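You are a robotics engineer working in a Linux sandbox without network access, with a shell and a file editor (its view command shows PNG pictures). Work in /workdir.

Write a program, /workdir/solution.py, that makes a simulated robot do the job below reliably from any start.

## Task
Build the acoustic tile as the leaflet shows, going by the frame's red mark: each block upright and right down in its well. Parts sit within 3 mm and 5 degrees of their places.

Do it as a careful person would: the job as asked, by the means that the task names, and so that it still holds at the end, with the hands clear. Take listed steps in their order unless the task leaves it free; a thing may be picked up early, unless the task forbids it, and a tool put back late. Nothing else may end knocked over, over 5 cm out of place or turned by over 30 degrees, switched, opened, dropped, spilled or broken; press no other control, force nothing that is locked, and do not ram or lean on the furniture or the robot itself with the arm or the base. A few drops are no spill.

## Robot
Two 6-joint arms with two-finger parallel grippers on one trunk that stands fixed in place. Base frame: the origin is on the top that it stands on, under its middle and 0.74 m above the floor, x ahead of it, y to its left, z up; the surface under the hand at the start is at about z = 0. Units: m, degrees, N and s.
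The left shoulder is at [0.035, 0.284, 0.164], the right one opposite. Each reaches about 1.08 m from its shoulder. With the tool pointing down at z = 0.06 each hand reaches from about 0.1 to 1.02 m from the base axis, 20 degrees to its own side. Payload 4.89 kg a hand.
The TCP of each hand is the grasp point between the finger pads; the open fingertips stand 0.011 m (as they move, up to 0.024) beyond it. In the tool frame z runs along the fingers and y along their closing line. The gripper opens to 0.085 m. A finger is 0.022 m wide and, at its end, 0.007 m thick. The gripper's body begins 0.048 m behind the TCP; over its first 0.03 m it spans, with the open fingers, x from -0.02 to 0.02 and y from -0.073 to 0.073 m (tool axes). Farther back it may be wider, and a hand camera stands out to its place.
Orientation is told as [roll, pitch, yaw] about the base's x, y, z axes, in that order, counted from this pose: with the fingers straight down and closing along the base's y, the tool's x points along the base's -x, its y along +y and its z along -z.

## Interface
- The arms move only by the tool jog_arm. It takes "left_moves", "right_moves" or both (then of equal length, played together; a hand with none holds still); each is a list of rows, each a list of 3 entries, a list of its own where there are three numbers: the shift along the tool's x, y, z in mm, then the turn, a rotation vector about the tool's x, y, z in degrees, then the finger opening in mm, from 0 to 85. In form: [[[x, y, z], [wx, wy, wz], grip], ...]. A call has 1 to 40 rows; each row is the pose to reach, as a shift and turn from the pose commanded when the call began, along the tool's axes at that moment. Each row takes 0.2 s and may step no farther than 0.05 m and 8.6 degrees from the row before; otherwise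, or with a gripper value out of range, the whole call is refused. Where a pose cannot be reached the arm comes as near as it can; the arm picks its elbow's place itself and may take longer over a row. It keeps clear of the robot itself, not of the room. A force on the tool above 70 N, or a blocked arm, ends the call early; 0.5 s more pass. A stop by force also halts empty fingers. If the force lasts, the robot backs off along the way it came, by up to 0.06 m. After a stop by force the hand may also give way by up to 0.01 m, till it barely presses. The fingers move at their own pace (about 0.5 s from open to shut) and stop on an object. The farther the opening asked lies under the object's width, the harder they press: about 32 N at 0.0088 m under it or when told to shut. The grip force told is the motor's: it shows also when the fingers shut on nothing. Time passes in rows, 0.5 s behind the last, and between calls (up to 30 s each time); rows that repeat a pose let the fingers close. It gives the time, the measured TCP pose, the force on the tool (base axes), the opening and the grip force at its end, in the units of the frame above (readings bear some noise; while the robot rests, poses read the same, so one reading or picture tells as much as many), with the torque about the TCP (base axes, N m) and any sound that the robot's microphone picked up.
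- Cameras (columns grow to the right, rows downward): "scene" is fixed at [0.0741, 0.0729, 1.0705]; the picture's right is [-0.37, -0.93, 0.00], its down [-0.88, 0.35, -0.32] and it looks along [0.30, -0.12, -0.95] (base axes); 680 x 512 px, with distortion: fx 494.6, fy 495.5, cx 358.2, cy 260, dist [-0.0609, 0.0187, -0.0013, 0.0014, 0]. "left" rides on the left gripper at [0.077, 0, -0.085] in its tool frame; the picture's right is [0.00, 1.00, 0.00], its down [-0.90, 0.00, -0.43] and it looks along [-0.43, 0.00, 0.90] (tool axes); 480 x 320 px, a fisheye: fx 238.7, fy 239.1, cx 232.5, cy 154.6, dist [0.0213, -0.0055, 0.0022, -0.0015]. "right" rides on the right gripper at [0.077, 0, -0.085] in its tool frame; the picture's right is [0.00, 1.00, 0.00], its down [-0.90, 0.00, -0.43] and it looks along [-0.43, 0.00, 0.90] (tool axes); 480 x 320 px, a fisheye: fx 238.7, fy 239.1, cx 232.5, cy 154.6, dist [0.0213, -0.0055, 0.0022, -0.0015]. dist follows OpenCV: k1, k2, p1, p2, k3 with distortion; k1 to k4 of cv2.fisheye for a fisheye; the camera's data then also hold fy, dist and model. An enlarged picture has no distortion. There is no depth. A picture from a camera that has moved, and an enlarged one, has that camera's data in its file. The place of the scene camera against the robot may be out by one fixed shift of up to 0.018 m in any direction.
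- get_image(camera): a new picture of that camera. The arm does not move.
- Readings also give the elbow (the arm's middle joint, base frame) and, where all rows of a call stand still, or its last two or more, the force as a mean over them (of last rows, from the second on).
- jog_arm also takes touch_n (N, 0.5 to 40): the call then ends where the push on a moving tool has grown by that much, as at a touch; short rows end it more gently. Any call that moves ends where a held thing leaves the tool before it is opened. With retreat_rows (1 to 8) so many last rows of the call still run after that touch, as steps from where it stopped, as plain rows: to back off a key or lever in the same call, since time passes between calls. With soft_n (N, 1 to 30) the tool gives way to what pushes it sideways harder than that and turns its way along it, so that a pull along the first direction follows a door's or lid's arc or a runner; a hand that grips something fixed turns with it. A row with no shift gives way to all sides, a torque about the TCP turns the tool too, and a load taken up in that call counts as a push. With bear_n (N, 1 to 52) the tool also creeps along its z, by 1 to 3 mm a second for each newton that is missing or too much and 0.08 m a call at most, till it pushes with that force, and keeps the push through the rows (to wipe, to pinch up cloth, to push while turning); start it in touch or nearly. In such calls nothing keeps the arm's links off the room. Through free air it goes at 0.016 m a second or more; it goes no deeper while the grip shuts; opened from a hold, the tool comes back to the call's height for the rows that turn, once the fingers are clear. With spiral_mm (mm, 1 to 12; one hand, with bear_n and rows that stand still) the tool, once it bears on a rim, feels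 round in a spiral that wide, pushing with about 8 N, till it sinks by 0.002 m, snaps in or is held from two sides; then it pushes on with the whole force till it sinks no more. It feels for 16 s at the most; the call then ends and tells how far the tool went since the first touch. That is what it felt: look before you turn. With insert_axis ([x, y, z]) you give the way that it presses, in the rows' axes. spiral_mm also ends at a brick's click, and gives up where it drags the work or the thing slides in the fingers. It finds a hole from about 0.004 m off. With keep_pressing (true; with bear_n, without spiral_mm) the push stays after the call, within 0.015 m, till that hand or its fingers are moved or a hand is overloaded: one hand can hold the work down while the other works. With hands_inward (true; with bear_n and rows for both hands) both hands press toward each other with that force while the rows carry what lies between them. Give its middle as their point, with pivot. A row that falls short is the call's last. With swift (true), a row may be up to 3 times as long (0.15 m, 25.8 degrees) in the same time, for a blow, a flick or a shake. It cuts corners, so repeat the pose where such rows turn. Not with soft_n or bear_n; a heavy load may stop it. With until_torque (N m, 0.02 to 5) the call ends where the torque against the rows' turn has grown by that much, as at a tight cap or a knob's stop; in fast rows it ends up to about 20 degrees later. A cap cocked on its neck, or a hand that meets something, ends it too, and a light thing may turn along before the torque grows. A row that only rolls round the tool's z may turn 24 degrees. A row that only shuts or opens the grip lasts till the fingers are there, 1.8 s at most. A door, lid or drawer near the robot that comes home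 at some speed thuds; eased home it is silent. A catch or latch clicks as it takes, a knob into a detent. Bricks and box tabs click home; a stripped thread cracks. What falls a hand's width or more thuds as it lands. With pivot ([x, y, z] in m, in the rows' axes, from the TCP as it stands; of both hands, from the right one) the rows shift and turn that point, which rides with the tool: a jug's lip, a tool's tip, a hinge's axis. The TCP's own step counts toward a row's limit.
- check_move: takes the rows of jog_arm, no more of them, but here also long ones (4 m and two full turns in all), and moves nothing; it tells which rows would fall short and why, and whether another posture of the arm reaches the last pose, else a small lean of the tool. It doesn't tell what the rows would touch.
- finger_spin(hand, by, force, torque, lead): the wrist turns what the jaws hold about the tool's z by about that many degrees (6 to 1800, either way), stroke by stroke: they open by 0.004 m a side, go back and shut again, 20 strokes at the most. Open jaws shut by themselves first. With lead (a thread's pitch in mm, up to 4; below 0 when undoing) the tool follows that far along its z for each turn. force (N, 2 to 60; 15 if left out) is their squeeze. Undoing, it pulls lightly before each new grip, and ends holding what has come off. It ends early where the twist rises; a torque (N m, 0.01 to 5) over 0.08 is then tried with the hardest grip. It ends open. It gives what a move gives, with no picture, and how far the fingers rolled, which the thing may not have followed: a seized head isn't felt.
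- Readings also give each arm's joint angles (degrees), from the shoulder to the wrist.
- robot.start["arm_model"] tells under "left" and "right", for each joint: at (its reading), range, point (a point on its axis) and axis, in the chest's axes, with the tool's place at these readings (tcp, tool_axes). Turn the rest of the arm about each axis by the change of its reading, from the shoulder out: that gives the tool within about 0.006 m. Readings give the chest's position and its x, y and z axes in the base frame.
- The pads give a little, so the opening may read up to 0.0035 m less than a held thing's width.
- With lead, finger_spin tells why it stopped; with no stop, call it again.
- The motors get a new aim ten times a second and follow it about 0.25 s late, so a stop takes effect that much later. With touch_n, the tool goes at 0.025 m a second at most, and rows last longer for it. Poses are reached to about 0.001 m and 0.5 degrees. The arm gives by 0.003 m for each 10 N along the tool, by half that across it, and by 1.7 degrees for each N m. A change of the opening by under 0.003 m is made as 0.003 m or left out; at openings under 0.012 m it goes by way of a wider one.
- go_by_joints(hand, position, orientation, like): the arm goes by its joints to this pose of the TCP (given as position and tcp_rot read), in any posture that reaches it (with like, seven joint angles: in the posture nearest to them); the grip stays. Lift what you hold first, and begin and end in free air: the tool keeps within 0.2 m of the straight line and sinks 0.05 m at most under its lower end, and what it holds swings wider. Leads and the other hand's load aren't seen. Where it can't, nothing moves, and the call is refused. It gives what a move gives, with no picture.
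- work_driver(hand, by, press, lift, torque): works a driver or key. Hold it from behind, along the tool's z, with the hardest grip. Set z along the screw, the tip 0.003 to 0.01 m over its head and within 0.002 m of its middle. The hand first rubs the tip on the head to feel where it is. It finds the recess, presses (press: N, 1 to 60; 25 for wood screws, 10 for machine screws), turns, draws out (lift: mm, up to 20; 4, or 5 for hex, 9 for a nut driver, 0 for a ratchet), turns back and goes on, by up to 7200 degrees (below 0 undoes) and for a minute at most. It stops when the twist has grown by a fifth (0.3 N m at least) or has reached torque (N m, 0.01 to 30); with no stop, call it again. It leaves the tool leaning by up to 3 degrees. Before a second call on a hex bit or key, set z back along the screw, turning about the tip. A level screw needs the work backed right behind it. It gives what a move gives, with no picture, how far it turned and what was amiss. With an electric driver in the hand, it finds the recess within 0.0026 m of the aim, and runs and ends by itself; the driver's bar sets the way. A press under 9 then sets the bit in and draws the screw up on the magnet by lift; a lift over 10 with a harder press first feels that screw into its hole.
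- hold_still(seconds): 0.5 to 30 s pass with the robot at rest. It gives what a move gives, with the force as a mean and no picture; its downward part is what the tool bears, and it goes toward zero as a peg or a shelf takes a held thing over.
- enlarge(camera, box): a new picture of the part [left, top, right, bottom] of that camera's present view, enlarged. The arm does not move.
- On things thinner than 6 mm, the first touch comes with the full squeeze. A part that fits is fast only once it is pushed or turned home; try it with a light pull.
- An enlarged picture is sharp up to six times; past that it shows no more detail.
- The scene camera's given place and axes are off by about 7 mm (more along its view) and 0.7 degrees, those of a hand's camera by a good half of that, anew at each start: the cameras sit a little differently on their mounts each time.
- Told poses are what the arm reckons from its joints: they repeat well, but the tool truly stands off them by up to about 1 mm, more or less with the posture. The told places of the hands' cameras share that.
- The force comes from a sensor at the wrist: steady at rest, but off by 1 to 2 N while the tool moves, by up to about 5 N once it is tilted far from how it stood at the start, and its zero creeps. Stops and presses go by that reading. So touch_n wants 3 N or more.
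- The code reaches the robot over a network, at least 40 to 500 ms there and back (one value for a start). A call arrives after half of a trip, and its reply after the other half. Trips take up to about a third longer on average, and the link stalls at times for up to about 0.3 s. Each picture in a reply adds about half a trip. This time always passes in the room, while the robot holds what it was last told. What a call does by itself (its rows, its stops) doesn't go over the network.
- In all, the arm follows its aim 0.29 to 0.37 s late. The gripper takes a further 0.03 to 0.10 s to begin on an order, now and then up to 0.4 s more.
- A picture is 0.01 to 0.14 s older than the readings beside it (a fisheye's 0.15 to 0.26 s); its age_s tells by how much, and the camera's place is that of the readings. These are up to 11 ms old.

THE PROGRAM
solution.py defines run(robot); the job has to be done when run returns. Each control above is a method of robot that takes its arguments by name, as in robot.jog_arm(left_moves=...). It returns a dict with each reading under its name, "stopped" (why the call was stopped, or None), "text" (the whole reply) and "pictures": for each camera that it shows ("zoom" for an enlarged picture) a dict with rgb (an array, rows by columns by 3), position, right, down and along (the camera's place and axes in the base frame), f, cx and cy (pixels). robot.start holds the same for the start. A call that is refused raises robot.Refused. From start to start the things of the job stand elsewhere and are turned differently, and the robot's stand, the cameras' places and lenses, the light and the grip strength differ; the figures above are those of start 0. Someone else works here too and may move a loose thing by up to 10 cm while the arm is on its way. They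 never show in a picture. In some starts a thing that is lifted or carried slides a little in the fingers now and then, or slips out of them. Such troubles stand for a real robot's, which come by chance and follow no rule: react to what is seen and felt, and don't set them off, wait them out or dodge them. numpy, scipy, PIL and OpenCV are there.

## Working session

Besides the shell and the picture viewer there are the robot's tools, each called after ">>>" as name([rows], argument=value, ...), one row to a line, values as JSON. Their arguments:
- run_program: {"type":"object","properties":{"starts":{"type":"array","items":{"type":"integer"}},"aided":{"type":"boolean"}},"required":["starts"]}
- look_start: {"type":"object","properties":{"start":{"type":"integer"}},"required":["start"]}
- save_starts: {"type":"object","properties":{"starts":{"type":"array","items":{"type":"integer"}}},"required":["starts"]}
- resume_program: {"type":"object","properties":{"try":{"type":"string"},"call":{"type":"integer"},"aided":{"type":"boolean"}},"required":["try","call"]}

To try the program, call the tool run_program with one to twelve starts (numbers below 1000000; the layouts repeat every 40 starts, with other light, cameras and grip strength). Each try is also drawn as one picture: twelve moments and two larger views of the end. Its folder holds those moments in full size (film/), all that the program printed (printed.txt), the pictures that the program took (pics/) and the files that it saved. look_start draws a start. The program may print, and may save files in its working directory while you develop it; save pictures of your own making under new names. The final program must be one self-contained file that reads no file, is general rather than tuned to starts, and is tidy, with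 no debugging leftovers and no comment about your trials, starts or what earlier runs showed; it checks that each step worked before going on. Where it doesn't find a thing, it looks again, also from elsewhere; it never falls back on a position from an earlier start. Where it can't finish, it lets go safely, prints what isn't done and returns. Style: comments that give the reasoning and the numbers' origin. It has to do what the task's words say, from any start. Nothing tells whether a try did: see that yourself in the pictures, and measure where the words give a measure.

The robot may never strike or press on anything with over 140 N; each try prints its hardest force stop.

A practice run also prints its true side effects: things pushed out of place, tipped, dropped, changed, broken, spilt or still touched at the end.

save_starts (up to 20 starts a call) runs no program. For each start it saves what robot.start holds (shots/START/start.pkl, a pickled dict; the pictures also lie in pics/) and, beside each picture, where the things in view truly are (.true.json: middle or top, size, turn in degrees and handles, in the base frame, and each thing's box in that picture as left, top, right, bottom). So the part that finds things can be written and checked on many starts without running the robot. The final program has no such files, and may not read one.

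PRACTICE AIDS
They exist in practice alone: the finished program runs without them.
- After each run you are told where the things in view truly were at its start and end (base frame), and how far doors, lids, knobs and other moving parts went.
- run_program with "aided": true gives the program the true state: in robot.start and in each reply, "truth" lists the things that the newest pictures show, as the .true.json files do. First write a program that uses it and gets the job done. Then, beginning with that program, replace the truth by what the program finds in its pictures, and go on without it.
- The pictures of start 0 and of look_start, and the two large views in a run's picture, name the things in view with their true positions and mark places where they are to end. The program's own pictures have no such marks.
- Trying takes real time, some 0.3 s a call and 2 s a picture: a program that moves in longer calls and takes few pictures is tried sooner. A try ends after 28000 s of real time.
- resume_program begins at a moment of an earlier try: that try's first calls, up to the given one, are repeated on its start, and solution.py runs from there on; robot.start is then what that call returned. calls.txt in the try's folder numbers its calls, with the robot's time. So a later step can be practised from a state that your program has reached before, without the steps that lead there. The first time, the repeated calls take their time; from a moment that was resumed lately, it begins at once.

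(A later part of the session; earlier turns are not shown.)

>>> run_program(starts=[0,2,3,5,6,8,9,11], aided=true)

```text
start 0: the program ran to its end; ended at 648 s after 372 calls; force stops 0; side effects: none; picture: runs/012_start0/film.png
truly, at the start (base frame, m): cream block middle [0.34, 0.31, 0.02], turned -85.0 degrees; cream block middle [0.263, 0.39, 0.02], turned -90.0 degrees; cream block middle [0.34, -0.23, 0.02], turned -84.0 degrees; cream block middle [0.263, -0.39, 0.02], turned -95.0 degrees; orange block middle [0.34, 0.39, 0.03], turned -89.0 degrees; orange block middle [0.263, 0.23, 0.03], turned -92.0 degrees; orange block middle [0.34, -0.39, 0.03], turned -86.0 degrees; orange block middle [0.263, -0.23, 0.03], turned -94.0 degrees; blue block middle [0.417, 0.31, 0.04], turned -86.0 degrees; blue block middle [0.34, 0.23, 0.04], turned -89.0 degrees; blue block middle [0.417, -0.23, 0.04], turned -85.0 degrees; blue block middle [0.34, -0.31, 0.04], turned -90.0 degrees; brown block middle [0.417, 0.39, 0.05], turned -91.0 degrees; brown block middle [0.417, 0.23, 0.05], turned -87.0 degrees; brown block middle [0.417, -0.31, 0.05], turned -84.0 degrees; brown block middle [0.417, -0.39, 0.05], turned -92.0 degrees
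truly, at the end (base frame, m): cream block middle [0.318, 0.066, 0.031], turned -89.0 degrees; cream block middle [0.362, 0.022, 0.031], turned -90.0 degrees; cream block middle [0.407, -0.023, 0.031], turned -91.0 degrees; cream block middle [0.274, -0.067, 0.031], turned -90.0 degrees; orange block middle [0.407, 0.066, 0.041], turned -90.0 degrees; orange block middle [0.274, 0.022, 0.041], turned -90.0 degrees; orange block middle [0.318, -0.022, 0.041], turned -90.0 degrees; orange block middle [0.362, -0.067, 0.041], turned -90.0 degrees; blue block middle [0.318, 0.022, 0.051], turned -90.0 degrees; blue block middle [0.363, 0.066, 0.051], turned -90.0 degrees; blue block middle [0.273, -0.023, 0.051], turned -90.0 degrees; blue block middle [0.407, -0.068, 0.051], turned -90.0 degrees; brown block middle [0.273, 0.066, 0.061], turned -90.0 degrees; brown block middle [0.407, 0.022, 0.061], turned -90.0 degrees; brown block middle [0.318, -0.067, 0.061], turned -91.0 degrees; brown block middle [0.362, -0.023, 0.061], turned -90.0 degrees
1]   frame [340.7, -1.8, -0.4] -0.5 share 0.84 seen 70
[ 483.1 #276]   lowered [0.6, 0.2, -1.1] 0.2 [-0.3, 0.8, 1.0] 0.04
[ 486.5 #279]   let go; filled 12 loose 4  
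[ 486.5 #280] plan  0.6s right brown@[417.1, -311.3, 49.1] tilt0.0 yaw6 cost 1.5 tilt 0 yaw 6 open 56 held [0.0, 0.0, 39.6]
[ 499.9 #287]   picked 0.04
[ 503.9 #290]   held moved [-0.3, -0.5, 0.1] turn 0.3 merit 0.86 in tool [-0.3, -0.5, 40.2] ERR[1.2, -0.6, -1.1] truetilt 0
[ 503.9 #290]   frame [341.1, -1.5, -1.0] -0.5 share 0.91 seen 131
[ 515.0 #295]   lowered [-0.1, 0.5, -0.8] 0.3 [0.1, 0.7, 1.3] 0.04
[ 518.6 #298]   let go; filled 13 loose 3  
[ 518.6 #299] plan  0.6s right brown@[417.1, -391.3, 48.9] tilt0.0 yaw-1 cost 1.7 tilt 0 yaw -1 open 56 held [0.0, 0.0, 39.6]
[ 532.0 #306]   picked 0.04
[ 536.6 #309]   held moved [-0.0, -0.3, 0.0] turn 0.3 merit 1.00 in tool [0.2, -0.3, 40.1] ERR[0.8, 0.1, -0.5] truetilt 0
[ 536.6 #309]   frame [340.9, -1.3, -0.3] -0.5 share 0.93 seen 167
[ 548.3 #314]   lowered [-0.3, 0.0, -1.0] 0.4 [0.4, 0.0, 1.3] 0.04
[ 551.8 #317]   let go; filled 14 loose 2  
[ 557.0 #319] plan  0.4s left brown@[417.5, 229.2, 49.9] tilt0.0 yaw4 cost 2.9 tilt 0 yaw 4 open 56 held [0.0, 0.0, 39.6]
[ 569.3 #326]   picked 0.04
[ 573.0 #329]   held moved [0.1, 0.1, 0.1] turn 0.1 merit 1.00 in tool [0.4, 0.1, 39.7] ERR[0.3, 0.3, -0.4] truetilt 0
[ 573.0 #329]   frame [340.2, -1.0, 0.4] -0.1 share 0.92 seen 189
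[ 584.0 #334]   lowered [0.3, 0.5, 10.3] 0.3 [-0.3, 0.5, -0.3] 0.04
[ 588.0 #338]   held moved [-0.2, -0.1, 0.3] turn 0.1 merit 1.00 in tool [0.2, 0.0, 40.0] ERR[-0.1, -0.5, -0.9] truetilt 0
[ 588.0 #338]   frame [340.4, -1.0, 0.3] -0.1 share 0.93 seen 188
[ 599.6 #343]   lowered [-0.2, 0.1, -0.5] 0.2 [-0.3, 0.6, 1.1] 0.04
[ 603.1 #346]   let go; filled 15 loose 1  
[ 603.1 #347] plan  0.4s left brown@[417.3, 389.1, 50.1] tilt0.0 yaw-2 cost 1.7 tilt 0 yaw -2 open 56 held [0.0, 0.0, 39.6]
[ 616.9 #354]   picked 0.04
[ 621.2 #357]   held moved [0.1, 0.0, 0.0] turn 0.1 merit 0.83 in tool [-0.0, 0.0, 39.8] ERR[-0.2, -0.4, 0.0] truetilt 0
[ 621.2 #357]   frame [340.3, -1.0, -0.4] -0.0 share 0.95 seen 92
[ 632.3 #362]   lowered [0.1, 0.0, -0.1] 0.4 [0.7, 0.5, 1.2] 0.04
[ 635.9 #365]   let go; filled 16 loose 0  
[ 639.5 #368]   frame [340.3, -1.1, 0.3] -0.1 share 0.93 seen 255
[ 642.6 #371]   frame [340.3, -0.8, -0.2] -0.0 share 0.92 seen 248
[ 642.6 #371] inspected 16
The tile is built: all 16 blocks were seen upright and right down in their wells.
[ 647.6 #372] real 1328 cpu 41

start 2: the program ran to its end; ended at 580 s after 348 calls; force stops 0; side effects: none; picture: runs/012_start2/film.png
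truly, at the start (base frame, m): cream block middle [0.34, 0.31, 0.02], turned -85.0 degrees; cream block middle [0.263, 0.39, 0.02], turned -90.0 degrees; cream block middle [0.34, -0.23, 0.02], turned -84.0 degrees; cream block middle [0.263, -0.39, 0.02], turned -95.0 degrees; orange block middle [0.34, 0.39, 0.03], turned -89.0 degrees; orange block middle [0.263, 0.23, 0.03], turned -92.0 degrees; orange block middle [0.34, -0.39, 0.03], turned -86.0 degrees; orange block middle [0.263, -0.23, 0.03], turned -94.0 degrees; blue block middle [0.417, 0.31, 0.04], turned -86.0 degrees; blue block middle [0.34, 0.23, 0.04], turned -89.0 degrees; blue block middle [0.417, -0.23, 0.04], turned -85.0 degrees; blue block middle [0.34, -0.31, 0.04], turned -90.0 degrees; brown block middle [0.417, 0.39, 0.05], turned -91.0 degrees; brown block middle [0.417, 0.23, 0.05], turned -87.0 degrees; brown block middle [0.417, -0.31, 0.05], turned -84.0 degrees; brown block middle [0.417, -0.39, 0.05], turned -92.0 degrees
truly, at the end (base frame, m): cream block middle [0.361, 0.022, 0.031], turned -90.0 degrees; cream block middle [0.317, 0.066, 0.031], turned -90.0 degrees; cream block middle [0.406, -0.023, 0.031], turned -90.0 degrees; cream block middle [0.273, -0.067, 0.031], turned -90.0 degrees; orange block middle [0.406, 0.066, 0.041], turned -89.0 degrees; orange block middle [0.272, 0.022, 0.041], turned -90.0 degrees; orange block middle [0.317, -0.022, 0.041], turned -90.0 degrees; orange block middle [0.361, -0.067, 0.041], turned -90.0 degrees; blue block middle [0.316, 0.022, 0.051], turned -90.0 degrees; blue block middle [0.362, 0.067, 0.051], turned -90.0 degrees; blue block middle [0.273, -0.022, 0.051], turned -90.0 degrees; blue block middle [0.406,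 -0.067, 0.051], turned -89.0 degrees; brown block middle [0.272, 0.067, 0.061], turned -90.0 degrees; brown block middle [0.406, 0.021, 0.061], turned -90.0 degrees; brown block middle [0.317, -0.067, 0.061], turned -90.0 degrees; brown block middle [0.361, -0.023, 0.061], turned -90.0 degrees
ght blue@[417.4, -230.0, 39.5] tilt0.0 yaw5 cost 2.0 tilt 0 yaw 5 open 56 held [0.0, 0.0, 41.1]
[ 430.5 #258]   picked 0.04
[ 434.3 #261]   held moved [-0.4, -0.3, -0.1] turn 0.3 merit 0.96 in tool [-0.8, -0.3, 42.2] ERR[0.7, -0.2, -1.0] truetilt 0
[ 434.3 #261]   frame [339.1, -0.1, -0.6] 0.4 share 0.88 seen 66
[ 442.6 #264]   lowered [0.4, 0.1, -0.8] 0.2 [0.0, 0.9, 1.3] 0.04
[ 445.8 #267]   let go; filled 12 loose 4  
[ 445.8 #268] plan  0.6s right brown@[418.0, -310.8, 49.4] tilt0.0 yaw7 cost 1.5 tilt 0 yaw 7 open 56 held [0.0, 0.0, 39.6]
[ 458.2 #275]   picked 0.04
[ 462.1 #278]   held moved [-0.3, -0.3, 0.4] turn 0.3 merit 0.82 in tool [-0.2, -0.3, 40.5] ERR[0.9, -0.4, -0.6] truetilt 0
[ 462.1 #278]   frame [338.9, -0.2, -0.9] 0.4 share 0.94 seen 137
[ 472.6 #283]   lowered [0.6, -0.2, -0.8] 0.4 [0.3, 0.9, 1.1] 0.04
[ 476.0 #286]   let go; filled 13 loose 3  
[ 476.0 #287] plan  0.6s right brown@[417.9, -390.7, 49.1] tilt0.0 yaw-0 cost 1.7 tilt 0 yaw -0 open 56 held [0.0, 0.0, 39.6]
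[ 488.3 #294]   picked 0.04
[ 492.7 #297]   held moved [0.1, -0.5, -0.2] turn 0.3 merit 0.95 in tool [0.4, -0.5, 39.8] ERR[0.3, -0.4, -0.6] truetilt 0
[ 492.7 #297]   frame [339.3, -0.9, -0.1] 0.4 share 0.96 seen 174
[ 501.8 #300]   lowered [-0.0, -0.2, -0.7] 0.3 [0.0, 1.1, 1.5] 0.04
[ 505.2 #303]   let go; filled 14 loose 2  
[ 510.1 #305] plan  0.5s left brown@[417.6, 229.8, 48.9] tilt0.0 yaw4 cost 2.9 tilt 0 yaw 4 open 56 held [0.0, 0.0, 39.6]
[ 521.7 #312]   picked 0.04
[ 525.3 #315]   held moved [-0.2, 0.8, 0.2] turn 0.2 merit 0.94 in tool [-0.5, 0.8, 40.3] ERR[0.5, 0.3, -1.5] truetilt 0
[ 525.3 #315]   frame [339.3, 0.0, -0.2] -0.0 share 0.93 seen 193
[ 536.5 #320]   lowered [0.1, 0.2, -1.0] 0.2 [-0.1, -0.2, 1.2] 0.04
[ 539.9 #323]   let go; filled 15 loose 1  
[ 539.9 #324] plan  0.4s left brown@[417.4, 390.7, 48.8] tilt0.0 yaw-2 cost 1.7 tilt 0 yaw -2 open 56 held [0.0, 0.0, 39.6]
[ 552.1 #331]   picked 0.04
[ 556.3 #334]   held moved [-0.1, 0.7, 0.1] turn 0.2 merit 0.83 in tool [0.2, 0.7, 40.5] ERR[0.8, 0.5, -1.4] truetilt 0
[ 556.3 #334]   frame [339.3, 0.4, -0.5] 0.1 share 0.95 seen 95
[ 565.8 #338]   lowered [-0.1, 0.2, -1.2] 0.3 [0.0, 0.1, 1.3] 0.04
[ 569.2 #341]   let go; filled 16 loose 0  
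[ 572.4 #344]   frame [339.0, 0.1, -0.3] -0.2 share 0.91 seen 273
[ 575.2 #347]   frame [339.1, -0.4, -0.7] 0.0 share 0.91 seen 257
[ 575.2 #347] inspected 16
The tile is built: all 16 blocks were seen upright and right down in their wells.
[ 579.9 #348] real 1165 cpu 40

start 3: the program ran to its end; ended at 711 s after 383 calls; force stops 0; side effects: none; picture: runs/012_start3/film.png
truly, at the start (base frame, m): cream block middle [0.34, 0.31, 0.02], turned -85.0 degrees; cream block middle [0.263, 0.39, 0.02], turned -90.0 degrees; cream block middle [0.34, -0.23, 0.02], turned -84.0 degrees; cream block middle [0.263, -0.39, 0.02], turned -95.0 degrees; orange block middle [0.34, 0.39, 0.03], turned -89.0 degrees; orange block middle [0.263, 0.23, 0.03], turned -92.0 degrees; orange block middle [0.34, -0.39, 0.03], turned -86.0 degrees; orange block middle [0.263, -0.23, 0.03], turned -94.0 degrees; blue block middle [0.417, 0.31, 0.04], turned -86.0 degrees; blue block middle [0.34, 0.23, 0.04], turned -89.0 degrees; blue block middle [0.417, -0.23, 0.04], turned -85.0 degrees; blue block middle [0.34, -0.31, 0.04], turned -90.0 degrees; brown block middle [0.417, 0.39, 0.05], turned -91.0 degrees; brown block middle [0.417, 0.23, 0.05], turned -87.0 degrees; brown block middle [0.417, -0.31, 0.05], turned -84.0 degrees; brown block middle [0.417, -0.39, 0.05], turned -92.0 degrees
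truly, at the end (base frame, m): cream block middle [0.318, 0.067, 0.031], turned -89.0 degrees; cream block middle [0.362, 0.022, 0.031], turned -90.0 degrees; cream block middle [0.406, -0.022, 0.031], turned -90.0 degrees; cream block middle [0.273, -0.067, 0.031], turned -89.0 degrees; orange block middle [0.407, 0.066, 0.041], turned -90.0 degrees; orange block middle [0.273, 0.023, 0.041], turned -90.0 degrees; orange block middle [0.317, -0.022, 0.041], turned -90.0 degrees; orange block middle [0.362, -0.067, 0.041], turned -90.0 degrees; blue block middle [0.317, 0.022, 0.051], turned -90.0 degrees; blue block middle [0.362, 0.066, 0.051], turned -90.0 degrees; blue block middle [0.273, -0.022, 0.051], turned -90.0 degrees; blue block middle [0.406, -0.067, 0.051], turned -90.0 degrees; brown block middle [0.272, 0.066, 0.061], turned -90.0 degrees; brown block middle [0.406, 0.022, 0.061], turned -90.0 degrees; brown block middle [0.318, -0.066, 0.061], turned -90.0 degrees; brown block middle [0.362, -0.022, 0.061], turned -91.0 degrees
ight blue@[416.5, -230.3, 39.3] tilt0.0 yaw5 cost 2.0 tilt 0 yaw 5 open 56 held [0.0, 0.0, 41.1]
[ 548.0 #297]   picked 0.04
[ 552.3 #300]   held moved [0.0, 0.1, 0.7] turn 0.1 merit 1.00 in tool [-1.1, 0.1, 42.2] ERR[-0.4, -0.4, -0.9] truetilt 0
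[ 552.3 #300]   frame [339.3, -0.7, -0.8] -0.3 share 0.91 seen 67
[ 561.4 #303]   lowered [0.3, 0.2, -1.1] 0.2 [-0.1, 0.6, 0.2] 0.04
[ 564.9 #306]   let go; filled 12 loose 4  
[ 564.9 #307] plan  0.7s right brown@[416.1, -310.3, 49.1] tilt0.0 yaw7 cost 1.5 tilt 0 yaw 7 open 56 held [0.0, 0.0, 39.6]
[ 579.2 #314]   picked 0.04
[ 583.3 #317]   held moved [0.2, -0.0, 0.4] turn 0.1 merit 1.00 in tool [0.5, -0.0, 40.3] ERR[0.0, -0.3, -1.3] truetilt 0
[ 583.3 #317]   frame [339.2, -0.5, -0.9] -0.3 share 0.91 seen 146
[ 592.5 #320]   lowered [0.2, -0.2, -0.9] 0.4 [0.1, 0.5, 0.0] 0.04
[ 596.3 #323]   let go; filled 13 loose 3  
[ 596.3 #324] plan  0.6s right brown@[416.2, -390.3, 48.7] tilt0.0 yaw-1 cost 1.7 tilt 0 yaw -1 open 56 held [0.0, 0.0, 39.6]
[ 611.0 #331]   picked 0.04
[ 615.8 #334]   held moved [-0.3, 0.2, -0.0] turn 0.3 merit 1.00 in tool [-0.2, 0.2, 39.6] ERR[-0.1, -0.4, -1.2] truetilt 0
[ 615.8 #334]   frame [339.4, -0.4, -0.5] -0.2 share 0.94 seen 176
[ 626.7 #338]   lowered [0.2, 0.3, 2.2] 0.3 [0.8, 0.4, 0.5] 0.04
[ 630.4 #341]   let go; filled 14 loose 2  
[ 635.6 #343] plan  0.3s left brown@[418.4, 229.6, 48.7] tilt0.0 yaw4 cost 2.9 tilt 0 yaw 4 open 56 held [0.0, 0.0, 39.6]
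[ 648.8 #350]   picked 0.04
[ 652.7 #353]   held moved [-0.3, 0.0, 0.2] turn 0.1 merit 0.96 in tool [-0.2, 0.0, 39.9] ERR[0.9, -0.8, -0.7] truetilt 0
[ 652.7 #353]   frame [340.2, -1.1, -0.8] 0.2 share 0.90 seen 191
[ 662.8 #356]   lowered [0.3, 0.3, -1.1] 0.3 [0.4, 0.8, 0.8] 0.04
[ 666.6 #359]   let go; filled 15 loose 1  
[ 666.6 #360] plan  0.3s left brown@[417.3, 390.4, 48.8] tilt0.0 yaw-1 cost 1.7 tilt 0 yaw -1 open 56 held [0.0, 0.0, 39.6]
[ 681.0 #367]   picked 0.04
[ 685.6 #370]   held moved [0.0, 0.2, -0.1] turn 0.2 merit 0.80 in tool [0.8, 0.2, 39.3] ERR[0.9, -0.2, -0.3] truetilt 0
[ 685.6 #370]   frame [340.7, 0.2, -0.7] 0.4 share 0.94 seen 88
[ 694.9 #373]   lowered [-0.1, -0.2, -0.6] 0.4 [-0.1, 1.2, 1.4] 0.04
[ 698.6 #376]   let go; filled 16 loose 0  
[ 702.5 #379]   frame [340.0, -1.0, -0.9] 0.4 share 0.90 seen 258
[ 706.0 #382]   frame [339.6, -0.7, -0.9] 0.3 share 0.93 seen 247
[ 706.0 #382] inspected 16
The tile is built: all 16 blocks were seen upright and right down in their wells.
[ 711.1 #383] real 1307 cpu 42

start 5: the program ran to its end; ended at 607 s after 379 calls; force stops 0; side effects: none; picture: runs/012_start5/film.png
truly, at the start (base frame, m): cream block middle [0.34, 0.26, 0.02], turned -85.0 degrees; cream block middle [0.263, 0.34, 0.02], turned -90.0 degrees; cream block middle [0.34, -0.28, 0.02], turned -84.0 degrees; cream block middle [0.263, -0.44, 0.02], turned -95.0 degrees; orange block middle [0.34, 0.34, 0.03], turned -89.0 degrees; orange block middle [0.263, 0.18, 0.03], turned -91.0 degrees; orange block middle [0.34, -0.44, 0.03], turned -86.0 degrees; orange block middle [0.263, -0.28, 0.03], turned -94.0 degrees; blue block middle [0.417, 0.26, 0.04], turned -86.0 degrees; blue block middle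 [0.34, 0.18, 0.04], turned -89.0 degrees; blue block middle [0.417, -0.28, 0.04], turned -85.0 degrees; blue block middle [0.34, -0.36, 0.04], turned -90.0 degrees; brown block middle [0.417, 0.34, 0.05], turned -91.0 degrees; brown block middle [0.417, 0.18, 0.05], turned -87.0 degrees; brown block middle [0.417, -0.36, 0.05], turned -84.0 degrees; brown block middle [0.417, -0.44, 0.05], turned -92.0 degrees
truly, at the end (base frame, m): cream block middle [0.317, 0.017, 0.031], turned -90.0 degrees; cream block middle [0.362, -0.028, 0.031], turned -90.0 degrees; cream block middle [0.407, -0.073, 0.031], turned -90.0 degrees; cream block middle [0.273, -0.116, 0.031], turned -90.0 degrees; orange block middle [0.407, 0.016, 0.041], turned -90.0 degrees; orange block middle [0.274, -0.028, 0.041], turned -90.0 degrees; orange block middle [0.318, -0.072, 0.041], turned -90.0 degrees; orange block middle [0.363, -0.116, 0.041], turned -90.0 degrees; blue block middle [0.317, -0.027, 0.051], turned -89.0 degrees; blue block middle [0.362, 0.017, 0.051], turned -90.0 degrees; blue block middle [0.273, -0.072, 0.051], turned -91.0 degrees; blue block middle [0.406, -0.117, 0.051], turned -90.0 degrees; brown block middle [0.273, 0.017, 0.061], turned -90.0 degrees; brown block middle [0.407, -0.028, 0.061], turned -90.0 degrees; brown block middle [0.317, -0.116, 0.061], turned -90.0 degrees; brown block middle [0.362, -0.072, 0.061], turned -90.0 degrees
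 [1.2, 0.4, -0.4] 0.04
[ 467.3 #294]   held moved [-0.2, 0.2, 0.5] turn 0.2 merit 1.00 in tool [-0.9, 0.4, 41.6] ERR[1.3, 0.8, -0.2] truetilt 0
[ 467.3 #294]   frame [340.8, -49.8, -0.5] -0.4 share 0.93 seen 67
[ 476.9 #299]   lowered [0.3, 0.1, -0.6] 0.1 [1.9, 1.2, 0.8] 0.04
[ 479.9 #302]   let go; filled 12 loose 4  
[ 479.9 #303] plan  0.7s right brown@[417.6, -359.3, 49.9] tilt0.0 yaw6 cost 1.5 tilt 0 yaw 6 open 56 held [0.0, 0.0, 39.6]
[ 492.3 #310]   picked 0.04
[ 496.0 #313]   held moved [0.4, 0.4, -0.4] turn 0.2 merit 0.85 in tool [-0.2, 0.4, 39.6] ERR[1.4, 0.2, -0.2] truetilt 0
[ 496.0 #313]   frame [340.5, -49.4, -0.1] -0.5 share 0.94 seen 138
[ 504.0 #316]   lowered [0.4, -0.0, 0.5] 0.1 [0.9, 0.7, 0.6] 0.04
[ 507.2 #319]   let go; filled 13 loose 3  
[ 507.2 #320] plan  0.6s right brown@[417.7, -439.2, 49.4] tilt0.0 yaw-1 cost 1.7 tilt 0 yaw -1 open 56 held [0.0, 0.0, 39.6]
[ 519.3 #327]   picked 0.04
[ 523.6 #330]   held moved [0.1, 0.6, -0.3] turn 0.4 merit 0.85 in tool [-0.2, 0.6, 39.1] ERR[1.2, 0.1, -0.6] truetilt 1
[ 523.6 #330]   frame [340.5, -49.3, -0.2] -0.3 share 0.94 seen 177
[ 532.5 #333]   lowered [0.4, -0.1, 0.0] 0.4 [0.9, 0.7, 1.1] 0.04
[ 535.7 #336]   let go; filled 14 loose 2  
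[ 540.3 #338] plan  0.4s left brown@[417.1, 179.7, 48.7] tilt0.0 yaw4 cost 2.9 tilt 0 yaw 4 open 56 held [0.0, 0.0, 39.6]
[ 551.6 #345]   picked 0.04
[ 555.1 #348]   held moved [0.1, 0.6, 0.5] turn 0.6 merit 0.91 in tool [0.4, 0.6, 40.2] ERR[-0.3, 0.3, -0.7] truetilt 0
[ 555.1 #348]   frame [339.9, -49.5, -0.4] -0.3 share 0.90 seen 197
[ 565.3 #352]   lowered [-0.9, 0.0, -0.8] 0.4 [-0.7, 1.1, -0.4] 0.04
[ 568.5 #355]   let go; filled 14 loose 1 MISSING ['brown']
[ 568.5 #355] SEARCH ['brown'] [ 0.40603144 -0.02760985  0.06024373]
[ 570.9 #358]   discover 1 0.0s [] [(3, 2)]
[ 570.9 #358] SEARCHED, missing []
[ 570.9 #359] plan  0.3s left brown@[417.5, 340.6, 48.4] tilt0.0 yaw-2 cost 1.6 tilt 0 yaw -2 open 56 held [0.0, 0.0, 39.6]
[ 583.3 #366]   picked 0.04
[ 587.4 #369]   held moved [0.0, 0.9, 0.1] turn 0.2 merit 0.79 in tool [-0.1, 0.9, 39.8] ERR[-0.2, 0.7, -1.4] truetilt 0
[ 587.4 #369]   frame [339.6, -50.1, -1.0] -0.2 share 0.91 seen 93
[ 595.6 #372]   lowered [0.3, -0.1, -1.0] 0.5 [-0.5, 0.2, 0.7] 0.04
[ 598.9 #375]   let go; filled 16 loose 0  
[ 602.0 #378]   frame [339.6, -49.8, -0.6] -0.3 share 0.92 seen 263
[ 602.0 #378] inspected 16
The tile is built: all 16 blocks were seen upright and right down in their wells.
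[ 606.8 #379] real 1267 cpu 42

start 6: the program ran to its end; ended at 545 s after 334 calls; force stops 0; side effects: none; picture: runs/012_start6/film.png
truly, at the start (base frame, m): cream block middle [0.34, 0.31, 0.02], turned -85.0 degrees; cream block middle [0.263, 0.39, 0.02], turned -90.0 degrees; cream block middle [0.34, -0.23, 0.02], turned -84.0 degrees; cream block middle [0.263, -0.39, 0.02], turned -95.0 degrees; orange block middle [0.34, 0.39, 0.03], turned -89.0 degrees; orange block middle [0.263, 0.23, 0.03], turned -92.0 degrees; orange block middle [0.34, -0.39, 0.03], turned -86.0 degrees; orange block middle [0.263, -0.23, 0.03], turned -94.0 degrees; blue block middle [0.417, 0.31, 0.04], turned -86.0 degrees; blue block middle [0.34, 0.23, 0.04], turned -89.0 degrees; blue block middle [0.417, -0.23, 0.04], turned -85.0 degrees; blue block middle [0.34, -0.31, 0.04], turned -90.0 degrees; brown block middle [0.417, 0.39, 0.05], turned -91.0 degrees; brown block middle [0.417, 0.23, 0.05], turned -87.0 degrees; brown block middle [0.417, -0.31, 0.05], turned -84.0 degrees; brown block middle [0.417, -0.39, 0.05], turned -92.0 degrees
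truly, at the end (base frame, m): cream block middle [0.317, 0.066, 0.031], turned -91.0 degrees; cream block middle [0.362, 0.021, 0.031], turned -90.0 degrees; cream block middle [0.406, -0.022, 0.031], turned -90.0 degrees; cream block middle [0.272, -0.067, 0.031], turned -90.0 degrees; orange block middle [0.406, 0.066, 0.041], turned -90.0 degrees; orange block middle [0.272, 0.021, 0.041], turned -90.0 degrees; orange block middle [0.316, -0.023, 0.041], turned -91.0 degrees; orange block middle [0.361, -0.067, 0.041], turned -90.0 degrees; blue block middle [0.317, 0.022, 0.051], turned -90.0 degrees; blue block middle [0.362, 0.066, 0.051], turned -90.0 degrees; blue block middle [0.273, -0.023, 0.051], turned -90.0 degrees; blue block middle [0.405, -0.067, 0.051], turned -90.0 degrees; brown block middle [0.272, 0.066, 0.061], turned -90.0 degrees; brown block middle [0.406, 0.022, 0.061], turned -90.0 degrees; brown block middle [0.317, -0.068, 0.061], turned -90.0 degrees; brown block middle [0.361, -0.023, 0.061], turned -90.0 degrees
blue@[418.0, -231.1, 39.8] tilt0.0 yaw5 cost 2.0 tilt 0 yaw 5 open 56 held [0.0, 0.0, 41.1]
[ 398.7 #243]   picked 0.04
[ 402.4 #246]   held moved [-0.3, -0.8, 0.3] turn 0.3 merit 0.92 in tool [0.3, -0.8, 42.1] ERR[0.9, -1.1, -0.7] truetilt 0
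[ 402.4 #246]   frame [340.2, -1.2, 0.3] -0.2 share 0.86 seen 66
[ 412.3 #251]   lowered [0.6, -0.4, -0.6] 0.2 [-0.2, 0.4, 1.6] 0.04
[ 415.4 #254]   let go; filled 12 loose 4  
[ 415.4 #255] plan  0.6s right brown@[418.1, -311.5, 49.5] tilt0.0 yaw7 cost 1.5 tilt 0 yaw 7 open 56 held [0.0, 0.0, 39.6]
[ 427.5 #262]   picked 0.04
[ 431.2 #265]   held moved [-0.3, -0.6, -0.3] turn 0.3 merit 0.83 in tool [0.8, -0.6, 39.1] ERR[0.6, -0.8, -0.7] truetilt 0
[ 431.2 #265]   frame [340.5, -1.2, -0.0] -0.2 share 0.94 seen 138
[ 441.1 #270]   lowered [0.2, 0.2, 2.0] 0.2 [-0.4, 0.2, 2.0] 0.04
[ 444.4 #273]   let go; filled 13 loose 3  
[ 444.4 #274] plan  0.6s right brown@[417.9, -391.5, 49.1] tilt0.0 yaw-1 cost 1.7 tilt 0 yaw -1 open 56 held [0.0, 0.0, 39.6]
[ 456.7 #281]   picked 0.04
[ 461.0 #284]   held moved [0.1, -0.8, 0.0] turn 0.3 merit 0.87 in tool [0.2, -0.8, 39.7] ERR[1.2, -1.3, -0.6] truetilt 0
[ 461.0 #284]   frame [340.5, -1.3, 0.2] -0.2 share 0.96 seen 174
[ 470.2 #287]   lowered [-0.1, -0.1, -0.5] 0.3 [0.4, 0.1, 1.3] 0.04
[ 473.4 #290]   let go; filled 14 loose 2  
[ 478.3 #292] plan  0.5s left brown@[416.4, 229.7, 49.2] tilt0.0 yaw4 cost 2.9 tilt 0 yaw 4 open 56 held [0.0, 0.0, 39.6]
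[ 489.4 #299]   picked 0.04
[ 492.9 #302]   held moved [0.2, 0.2, -0.3] turn 0.4 merit 0.77 in tool [0.0, 0.2, 39.1] ERR[-0.6, -0.1, -0.5] truetilt 0
[ 492.9 #302]   frame [339.1, 0.2, -0.1] -0.4 share 0.95 seen 195
[ 502.7 #306]   lowered [-0.1, 0.1, -0.3] 0.5 [0.5, 0.2, 0.9] 0.04
[ 506.0 #309]   let go; filled 15 loose 1  
[ 506.0 #310] plan  0.4s left brown@[417.4, 390.0, 49.3] tilt0.0 yaw-2 cost 1.7 tilt 0 yaw -2 open 56 held [0.0, 0.0, 39.6]
[ 518.1 #317]   picked 0.04
[ 522.2 #320]   held moved [0.2, -0.3, 0.2] turn 0.1 merit 0.80 in tool [0.8, -0.3, 39.9] ERR[-0.4, -0.3, -0.5] truetilt 0
[ 522.2 #320]   frame [338.7, -0.6, -0.5] -0.1 share 0.96 seen 92
[ 531.4 #324]   lowered [0.3, -0.1, -0.5] 0.3 [-0.1, 0.1, 1.3] 0.04
[ 534.7 #327]   let go; filled 16 loose 0  
[ 537.9 #330]   frame [339.0, 0.1, 0.3] -0.3 share 0.93 seen 263
[ 540.6 #333]   frame [339.3, 0.0, -0.2] -0.3 share 0.91 seen 247
[ 540.6 #333] inspected 16
The tile is built: all 16 blocks were seen upright and right down in their wells.
[ 545.4 #334] real 1177 cpu 39

start 8: the program ran to its end; ended at 646 s after 385 calls; force stops 0; side effects: none; picture: runs/012_start8/film.png
truly, at the start (base frame, m): cream block middle [0.34, 0.31, 0.02], turned -85.0 degrees; cream block middle [0.263, 0.39, 0.02], turned -90.0 degrees; cream block middle [0.34, -0.23, 0.02], turned -84.0 degrees; cream block middle [0.263, -0.39, 0.02], turned -95.0 degrees; orange block middle [0.34, 0.39, 0.03], turned -89.0 degrees; orange block middle [0.263, 0.23, 0.03], turned -92.0 degrees; orange block middle [0.34, -0.39, 0.03], turned -86.0 degrees; orange block middle [0.263, -0.23, 0.03], turned -94.0 degrees; blue block middle [0.417, 0.31, 0.04], turned -86.0 degrees; blue block middle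 [0.34, 0.23, 0.04], turned -89.0 degrees; blue block middle [0.417, -0.23, 0.04], turned -85.0 degrees; blue block middle [0.34, -0.31, 0.04], turned -90.0 degrees; brown block middle [0.417, 0.39, 0.05], turned -91.0 degrees; brown block middle [0.417, 0.23, 0.05], turned -87.0 degrees; brown block middle [0.417, -0.31, 0.05], turned -84.0 degrees; brown block middle [0.417, -0.39, 0.05], turned -92.0 degrees
truly, at the end (base frame, m): cream block middle [0.317, 0.067, 0.031], turned -90.0 degrees; cream block middle [0.361, 0.021, 0.031], turned -90.0 degrees; cream block middle [0.406, -0.023, 0.031], turned -90.0 degrees; cream block middle [0.271, -0.066, 0.031], turned -90.0 degrees; orange block middle [0.406, 0.066, 0.041], turned -90.0 degrees; orange block middle [0.272, 0.022, 0.041], turned -91.0 degrees; orange block middle [0.36, -0.068, 0.041], turned -90.0 degrees; orange block middle [0.317, -0.022, 0.041], turned 90.0 degrees; blue block middle [0.316, 0.022, 0.051], turned -91.0 degrees; blue block middle [0.361, 0.066, 0.051], turned -90.0 degrees; blue block middle [0.271, -0.022, 0.051], turned -91.0 degrees; blue block middle [0.405, -0.068, 0.051], turned -91.0 degrees; brown block middle [0.272, 0.067, 0.061], turned -90.0 degrees; brown block middle [0.406, 0.022, 0.061], turned -90.0 degrees; brown block middle [0.316, -0.067, 0.061], turned -91.0 degrees; brown block middle [0.36, -0.023, 0.061], turned -90.0 degrees
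294]   held moved [-0.2, -0.4, 0.5] turn 0.1 merit 0.92 in tool [0.3, -0.4, 40.8] ERR[0.5, -0.1, -1.4] truetilt 0
[ 496.6 #294]   frame [338.1, -1.6, -0.4] -0.6 share 0.91 seen 65
[ 506.7 #299]   lowered [-0.1, 0.1, -1.0] 0.6 [-0.1, -0.3, 0.8] 0.04
[ 509.9 #302]   let go; filled 12 loose 4  
[ 509.9 #303] plan  0.4s right brown@[416.6, -310.8, 49.0] tilt0.0 yaw6 cost 1.5 tilt 0 yaw 6 open 56 held [0.0, 0.0, 39.6]
[ 522.1 #310]   picked 0.04
[ 525.9 #313]   held moved [-0.3, -0.2, 0.4] turn 0.2 merit 0.89 in tool [-0.7, -0.2, 39.9] ERR[0.1, 0.2, -1.6] truetilt 0
[ 525.9 #313]   frame [338.3, -0.9, -1.5] -0.6 share 0.89 seen 133
[ 534.0 #316]   lowered [0.7, 0.4, -1.2] 0.3 [0.0, -0.6, 0.5] 0.04
[ 537.4 #319]   let go; filled 13 loose 3  
[ 537.4 #320] plan  0.6s right brown@[416.7, -390.7, 48.6] tilt0.0 yaw-1 cost 1.7 tilt 0 yaw -1 open 56 held [0.0, 0.0, 39.6]
[ 550.1 #327]   picked 0.04
[ 554.5 #330]   held moved [0.2, -0.5, -0.2] turn 0.4 merit 1.00 in tool [0.1, -0.5, 39.5] ERR[0.6, -0.2, -0.9] truetilt 0
[ 554.5 #330]   frame [338.1, -1.2, -0.3] -0.6 share 0.92 seen 173
[ 565.1 #334]   lowered [0.1, -0.2, -0.9] 0.2 [1.4, 0.3, 0.1] 0.04
[ 568.5 #337]   let go; filled 14 loose 2  
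[ 573.2 #339] plan  0.3s left brown@[416.9, 230.0, 49.7] tilt0.0 yaw4 cost 2.9 tilt 0 yaw 4 open 56 held [0.0, 0.0, 39.6]
[ 584.7 #346]   picked 0.04
[ 588.3 #349]   held moved [-0.1, 0.4, 0.1] turn 0.3 merit 0.90 in tool [0.3, 0.4, 40.6] ERR[-0.0, 0.4, -0.8] truetilt 0
[ 588.3 #349]   frame [338.4, 0.4, 0.6] -0.6 share 0.94 seen 188
[ 597.4 #352]   lowered [0.5, 0.4, -0.8] 0.2 [0.4, -0.1, 0.6] 0.04
[ 600.8 #355]   let go; filled 15 loose 1  
[ 600.8 #356] plan  0.3s left brown@[417.0, 390.1, 49.5] tilt0.0 yaw-2 cost 1.7 tilt 0 yaw -2 open 56 held [0.0, 0.0, 39.6]
[ 613.4 #363]   picked 0.04
[ 617.6 #366]   held moved [-0.1, 0.1, 4.5] turn 0.2 merit 0.80 in tool [0.1, 0.1, 44.2] ERR[0.3, 0.5, -0.1] truetilt 0
[ 617.6 #366]   frame [338.5, -0.2, -0.4] -0.4 share 0.95 seen 94
[ 626.2 #369]   lowered [0.1, -0.4, -0.3] 0.3 [0.5, 0.0, 1.0] 0.04
[ 629.6 #372]   let go; filled 16 loose 0  
[ 632.9 #375]   frame [338.4, -0.1, 0.6] -0.4 share 0.89 seen 256
[ 635.7 #378]   frame [338.1, -0.2, 0.3] -0.4 share 0.93 seen 244
[ 638.6 #381]   frame [338.2, -0.3, 0.3] -0.4 share 0.92 seen 254
[ 641.6 #384]   frame [338.5, 0.3, 0.6] -0.5 share 0.90 seen 197
[ 641.6 #384] inspected 16
The tile is built: all 16 blocks were seen upright and right down in their wells.
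[ 646.2 #385] real 1326 cpu 58

start 9: the program ran to its end; ended at 599 s after 353 calls; force stops 0; side effects: none; picture: runs/012_start9/film.png
truly, at the start (base frame, m): cream block middle [0.34, 0.31, 0.02], turned -85.0 degrees; cream block middle [0.263, 0.39, 0.02], turned -90.0 degrees; cream block middle [0.34, -0.23, 0.02], turned -84.0 degrees; cream block middle [0.263, -0.39, 0.02], turned -95.0 degrees; orange block middle [0.34, 0.39, 0.03], turned -89.0 degrees; orange block middle [0.263, 0.23, 0.03], turned -92.0 degrees; orange block middle [0.34, -0.39, 0.03], turned -86.0 degrees; orange block middle [0.263, -0.23, 0.03], turned -94.0 degrees; blue block middle [0.417, 0.31, 0.04], turned -86.0 degrees; blue block middle [0.34, 0.23, 0.04], turned -89.0 degrees; blue block middle [0.417, -0.23, 0.04], turned -85.0 degrees; blue block middle [0.34, -0.31, 0.04], turned -90.0 degrees; brown block middle [0.417, 0.39, 0.05], turned -91.0 degrees; brown block middle [0.417, 0.23, 0.05], turned -87.0 degrees; brown block middle [0.417, -0.31, 0.05], turned -84.0 degrees; brown block middle [0.417, -0.39, 0.05], turned -92.0 degrees
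truly, at the end (base frame, m): cream block middle [0.317, 0.067, 0.031], turned -90.0 degrees; cream block middle [0.362, 0.022, 0.031], turned -90.0 degrees; cream block middle [0.406, -0.023, 0.031], turned -90.0 degrees; cream block middle [0.272, -0.067, 0.031], turned -90.0 degrees; orange block middle [0.406, 0.066, 0.041], turned -90.0 degrees; orange block middle [0.272, 0.022, 0.041], turned -90.0 degrees; orange block middle [0.317, -0.022, 0.041], turned -90.0 degrees; orange block middle [0.362, -0.067, 0.041], turned -90.0 degrees; blue block middle [0.316, 0.023, 0.051], turned -90.0 degrees; blue block middle [0.361, 0.066, 0.051], turned -90.0 degrees; blue block middle [0.272, -0.022, 0.051], turned -90.0 degrees; blue block middle [0.405, -0.067, 0.051], turned -91.0 degrees; brown block middle [0.272, 0.066, 0.061], turned -90.0 degrees; brown block middle [0.406, 0.022, 0.061], turned -90.0 degrees; brown block middle [0.317, -0.067, 0.061], turned -90.0 degrees; brown block middle [0.361, -0.023, 0.061], turned -90.0 degrees
 43.4] ERR[-0.1, 0.4, -0.9] truetilt 0
[ 441.6 #262]   frame [338.5, -0.4, -0.1] -0.1 share 0.90 seen 69
[ 450.0 #265]   lowered [0.3, 0.0, -0.9] 0.1 [-0.1, -0.7, 0.8] 0.04
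[ 453.2 #268]   let go; filled 12 loose 4  
[ 453.2 #269] plan  0.6s right brown@[416.5, -310.6, 49.6] tilt0.0 yaw97 cost 1.5 tilt 0 yaw 7 open 56 held [0.0, 0.0, 39.6]
[ 465.8 #276]   picked 0.04
[ 469.6 #279]   held moved [-0.2, -0.2, 0.6] turn 0.3 merit 0.85 in tool [-0.8, -0.2, 40.4] ERR[-0.6, 0.4, -0.9] truetilt 0
[ 469.6 #279]   frame [338.6, -0.2, -0.5] -0.1 share 0.94 seen 138
[ 478.3 #282]   lowered [0.2, 0.1, -0.8] 0.4 [-0.6, -1.1, 0.6] 0.04
[ 481.8 #285]   let go; filled 13 loose 3  
[ 481.8 #286] plan  0.6s right brown@[416.6, -390.6, 49.4] tilt0.0 yaw-1 cost 1.7 tilt 0 yaw -1 open 56 held [0.0, 0.0, 39.6]
[ 494.3 #293]   picked 0.04
[ 498.7 #296]   held moved [0.2, -0.2, 0.2] turn 0.2 merit 1.00 in tool [0.1, -0.2, 40.9] ERR[-0.5, 0.2, -1.0] truetilt 0
[ 498.7 #296]   frame [338.6, -0.5, -0.3] -0.1 share 0.95 seen 174
[ 509.0 #300]   lowered [0.1, 0.2, -0.8] 0.2 [-0.5, -1.1, -0.3] 0.04
[ 512.5 #303]   let go; filled 14 loose 2  
[ 517.4 #305] plan  0.4s left brown@[417.9, 229.3, 48.9] tilt0.0 yaw4 cost 2.9 tilt 0 yaw 4 open 56 held [0.0, 0.0, 39.6]
[ 529.2 #312]   picked 0.04
[ 532.8 #315]   held moved [-0.2, 0.1, -0.1] turn 0.1 merit 0.91 in tool [-0.1, 0.1, 39.9] ERR[0.1, 0.3, -0.9] truetilt 0
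[ 532.8 #315]   frame [339.3, -0.5, 0.4] 0.0 share 0.92 seen 194
[ 541.9 #318]   lowered [0.5, -0.1, -0.6] 0.1 [-1.0, 0.1, -0.1] 0.04
[ 545.3 #321]   let go; filled 15 loose 1  
[ 545.3 #322] plan  0.4s left brown@[417.4, 389.9, 49.0] tilt0.0 yaw-1 cost 1.7 tilt 0 yaw -1 open 56 held [0.0, 0.0, 39.6]
[ 557.9 #329]   picked 0.04
[ 562.2 #332]   held moved [0.1, -0.1, 0.2] turn 0.1 merit 0.80 in tool [0.3, -0.1, 40.9] ERR[0.4, -0.4, -1.2] truetilt 0
[ 562.2 #332]   frame [339.4, -0.3, -0.5] 0.3 share 0.94 seen 89
[ 572.9 #337]   lowered [-0.1, 0.6, -0.8] 0.6 [-0.1, 0.3, 1.0] 0.04
[ 576.3 #340]   let go; filled 15 loose 0 MISSING ['brown']
[ 576.3 #340] SEARCH ['brown'] [0.27217537 0.06637254 0.06022943]
[ 578.8 #343]   discover 1 0.3s [] []
[ 583.5 #346]   discover 2 3.1s [] [(0, 3)]
[ 583.5 #346] SEARCHED, missing []
[ 590.9 #349]   frame [339.0, -0.8, 0.6] 0.2 share 0.95 seen 261
[ 593.7 #352]   frame [338.8, -0.9, -0.0] 0.1 share 0.92 seen 246
[ 593.7 #352] inspected 16
The tile is built: all 16 blocks were seen upright and right down in their wells.
[ 598.6 #353] real 1206 cpu 45

start 11: the program ran to its end; ended at 713 s after 436 calls; force stops 0; side effects: none; picture: runs/012_start11/film.png
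truly, at the start (base frame, m): cream block middle [0.34, 0.26, 0.02], turned -85.0 degrees; cream block middle [0.263, 0.34, 0.02], turned -90.0 degrees; cream block middle [0.34, -0.28, 0.02], turned -84.0 degrees; cream block middle [0.263, -0.44, 0.02], turned -95.0 degrees; orange block middle [0.34, 0.34, 0.03], turned -89.0 degrees; orange block middle [0.263, 0.18, 0.03], turned -91.0 degrees; orange block middle [0.34, -0.44, 0.03], turned -86.0 degrees; orange block middle [0.263, -0.28, 0.03], turned -94.0 degrees; blue block middle [0.417, 0.26, 0.04], turned -86.0 degrees; blue block middle [0.34, 0.18, 0.04], turned -89.0 degrees; blue block middle [0.417, -0.28, 0.04], turned -85.0 degrees; blue block middle [0.34, -0.36, 0.04], turned -90.0 degrees; brown block middle [0.417, 0.34, 0.05], turned -91.0 degrees; brown block middle [0.417, 0.18, 0.05], turned -87.0 degrees; brown block middle [0.417, -0.36, 0.05], turned -84.0 degrees; brown block middle [0.417, -0.44, 0.05], turned -92.0 degrees
truly, at the end (base frame, m): cream block middle [0.318, 0.016, 0.031], turned -91.0 degrees; cream block middle [0.362, -0.028, 0.031], turned -90.0 degrees; cream block middle [0.406, -0.073, 0.031], turned -90.0 degrees; cream block middle [0.273, -0.117, 0.031], turned -90.0 degrees; orange block middle [0.406, 0.016, 0.041], turned -90.0 degrees; orange block middle [0.273, -0.028, 0.041], turned -90.0 degrees; orange block middle [0.317, -0.073, 0.041], turned -90.0 degrees; orange block middle [0.362, -0.117, 0.041], turned -90.0 degrees; blue block middle [0.317, -0.028, 0.051], turned -90.0 degrees; blue block middle [0.362, 0.016, 0.051], turned -90.0 degrees; blue block middle [0.272, -0.073, 0.051], turned -90.0 degrees; blue block middle [0.406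, -0.117, 0.051], turned -90.0 degrees; brown block middle [0.272, 0.016, 0.061], turned -90.0 degrees; brown block middle [0.406, -0.028, 0.061], turned -90.0 degrees; brown block middle [0.317, -0.118, 0.061], turned -90.0 degrees; brown block middle [0.362, -0.073, 0.061], turned -90.0 degrees
5 cost 2.0 tilt 0 yaw 5 open 56 held [0.0, 0.0, 41.1]
[ 560.0 #346]   picked 0.0399
[ 563.9 #349]   held moved [-0.4, -0.5, 0.7] turn 0.4 merit 0.96 in tool [-1.4, -0.5, 42.0] ERR[1.0, -0.6, -1.5] truetilt 0
[ 563.9 #349]   frame [339.2, -50.9, -0.9] 0.2 share 0.86 seen 66
[ 573.4 #353]   lowered [0.1, -0.3, -1.5] 0.2 [0.3, -0.3, 0.8] 0.0399
[ 576.6 #356]   let go; filled 12 loose 4  
[ 576.6 #357] plan  0.6s right brown@[417.7, -361.1, 48.7] tilt0.0 yaw97 cost 1.5 tilt 0 yaw 7 open 56 held [0.0, 0.0, 39.6]
[ 589.4 #364]   picked 0.0399
[ 593.2 #367]   held moved [0.4, -0.4, -0.7] turn 0.5 merit 0.96 in tool [-0.3, -0.4, 38.9] ERR[0.3, -0.8, -1.3] truetilt 0
[ 593.2 #367]   frame [339.0, -50.8, -0.9] 0.1 share 0.91 seen 139
[ 603.6 #372]   lowered [0.4, -0.3, -0.7] 0.3 [0.2, -0.5, 0.8] 0.0399
[ 607.0 #375]   let go; filled 13 loose 3  
[ 607.0 #376] plan  0.5s right brown@[418.0, -440.9, 48.3] tilt0.0 yaw-0 cost 1.7 tilt 0 yaw -0 open 56 held [0.0, 0.0, 39.6]
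[ 619.7 #383]   picked 0.0399
[ 624.3 #386]   held moved [0.6, -0.8, -0.5] turn 0.7 merit 1.00 in tool [0.9, -0.8, 39.3] ERR[-0.4, -0.3, -1.3] truetilt 0
[ 624.3 #386]   frame [338.9, -51.3, -0.4] 0.2 share 0.93 seen 178
[ 635.5 #391]   lowered [-0.4, 0.5, -0.7] 0.3 [-0.3, -0.4, 0.4] 0.0399
[ 638.9 #394]   let go; filled 14 loose 2  
[ 643.7 #396] plan  0.5s left brown@[417.2, 179.7, 49.0] tilt0.0 yaw94 cost 2.9 tilt 0 yaw 4 open 56 held [0.0, 0.0, 39.6]
[ 655.7 #403]   picked 0.0399
[ 659.4 #406]   held moved [0.2, -0.2, 0.4] turn 0.2 merit 0.94 in tool [1.0, -0.2, 40.1] ERR[-0.3, -0.0, -1.1] truetilt 0
[ 659.4 #406]   frame [339.4, -50.1, 0.3] -0.1 share 0.91 seen 193
[ 668.5 #409]   lowered [-0.4, 0.0, -0.4] 0.3 [0.2, 0.3, 0.8] 0.0399
[ 672.0 #412]   let go; filled 15 loose 1  
[ 672.0 #413] plan  0.4s left brown@[417.2, 340.2, 49.2] tilt0.0 yaw-1 cost 1.6 tilt 0 yaw -1 open 56 held [0.0, 0.0, 39.6]
[ 684.7 #420]   picked 0.0399
[ 688.9 #423]   held moved [0.2, -0.1, -0.2] turn 0.1 merit 0.80 in tool [0.4, -0.1, 40.3] ERR[-0.1, -0.3, -0.6] truetilt 0
[ 688.9 #423]   frame [339.6, -50.7, -1.0] -0.1 share 0.95 seen 91
[ 697.6 #426]   lowered [-0.1, 0.1, -0.5] 0.3 [-0.2, 0.7, 0.9] 0.0399
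[ 701.0 #429]   let go; filled 16 loose 0  
[ 704.4 #432]   frame [339.3, -50.4, -0.1] 0.1 share 0.91 seen 259
[ 707.3 #435]   frame [339.4, -50.0, -0.2] -0.0 share 0.93 seen 246
[ 707.3 #435] inspected 16
The tile is built: all 16 blocks were seen upright and right down in their wells.
[ 712.5 #436] real 1401 cpu 45
```

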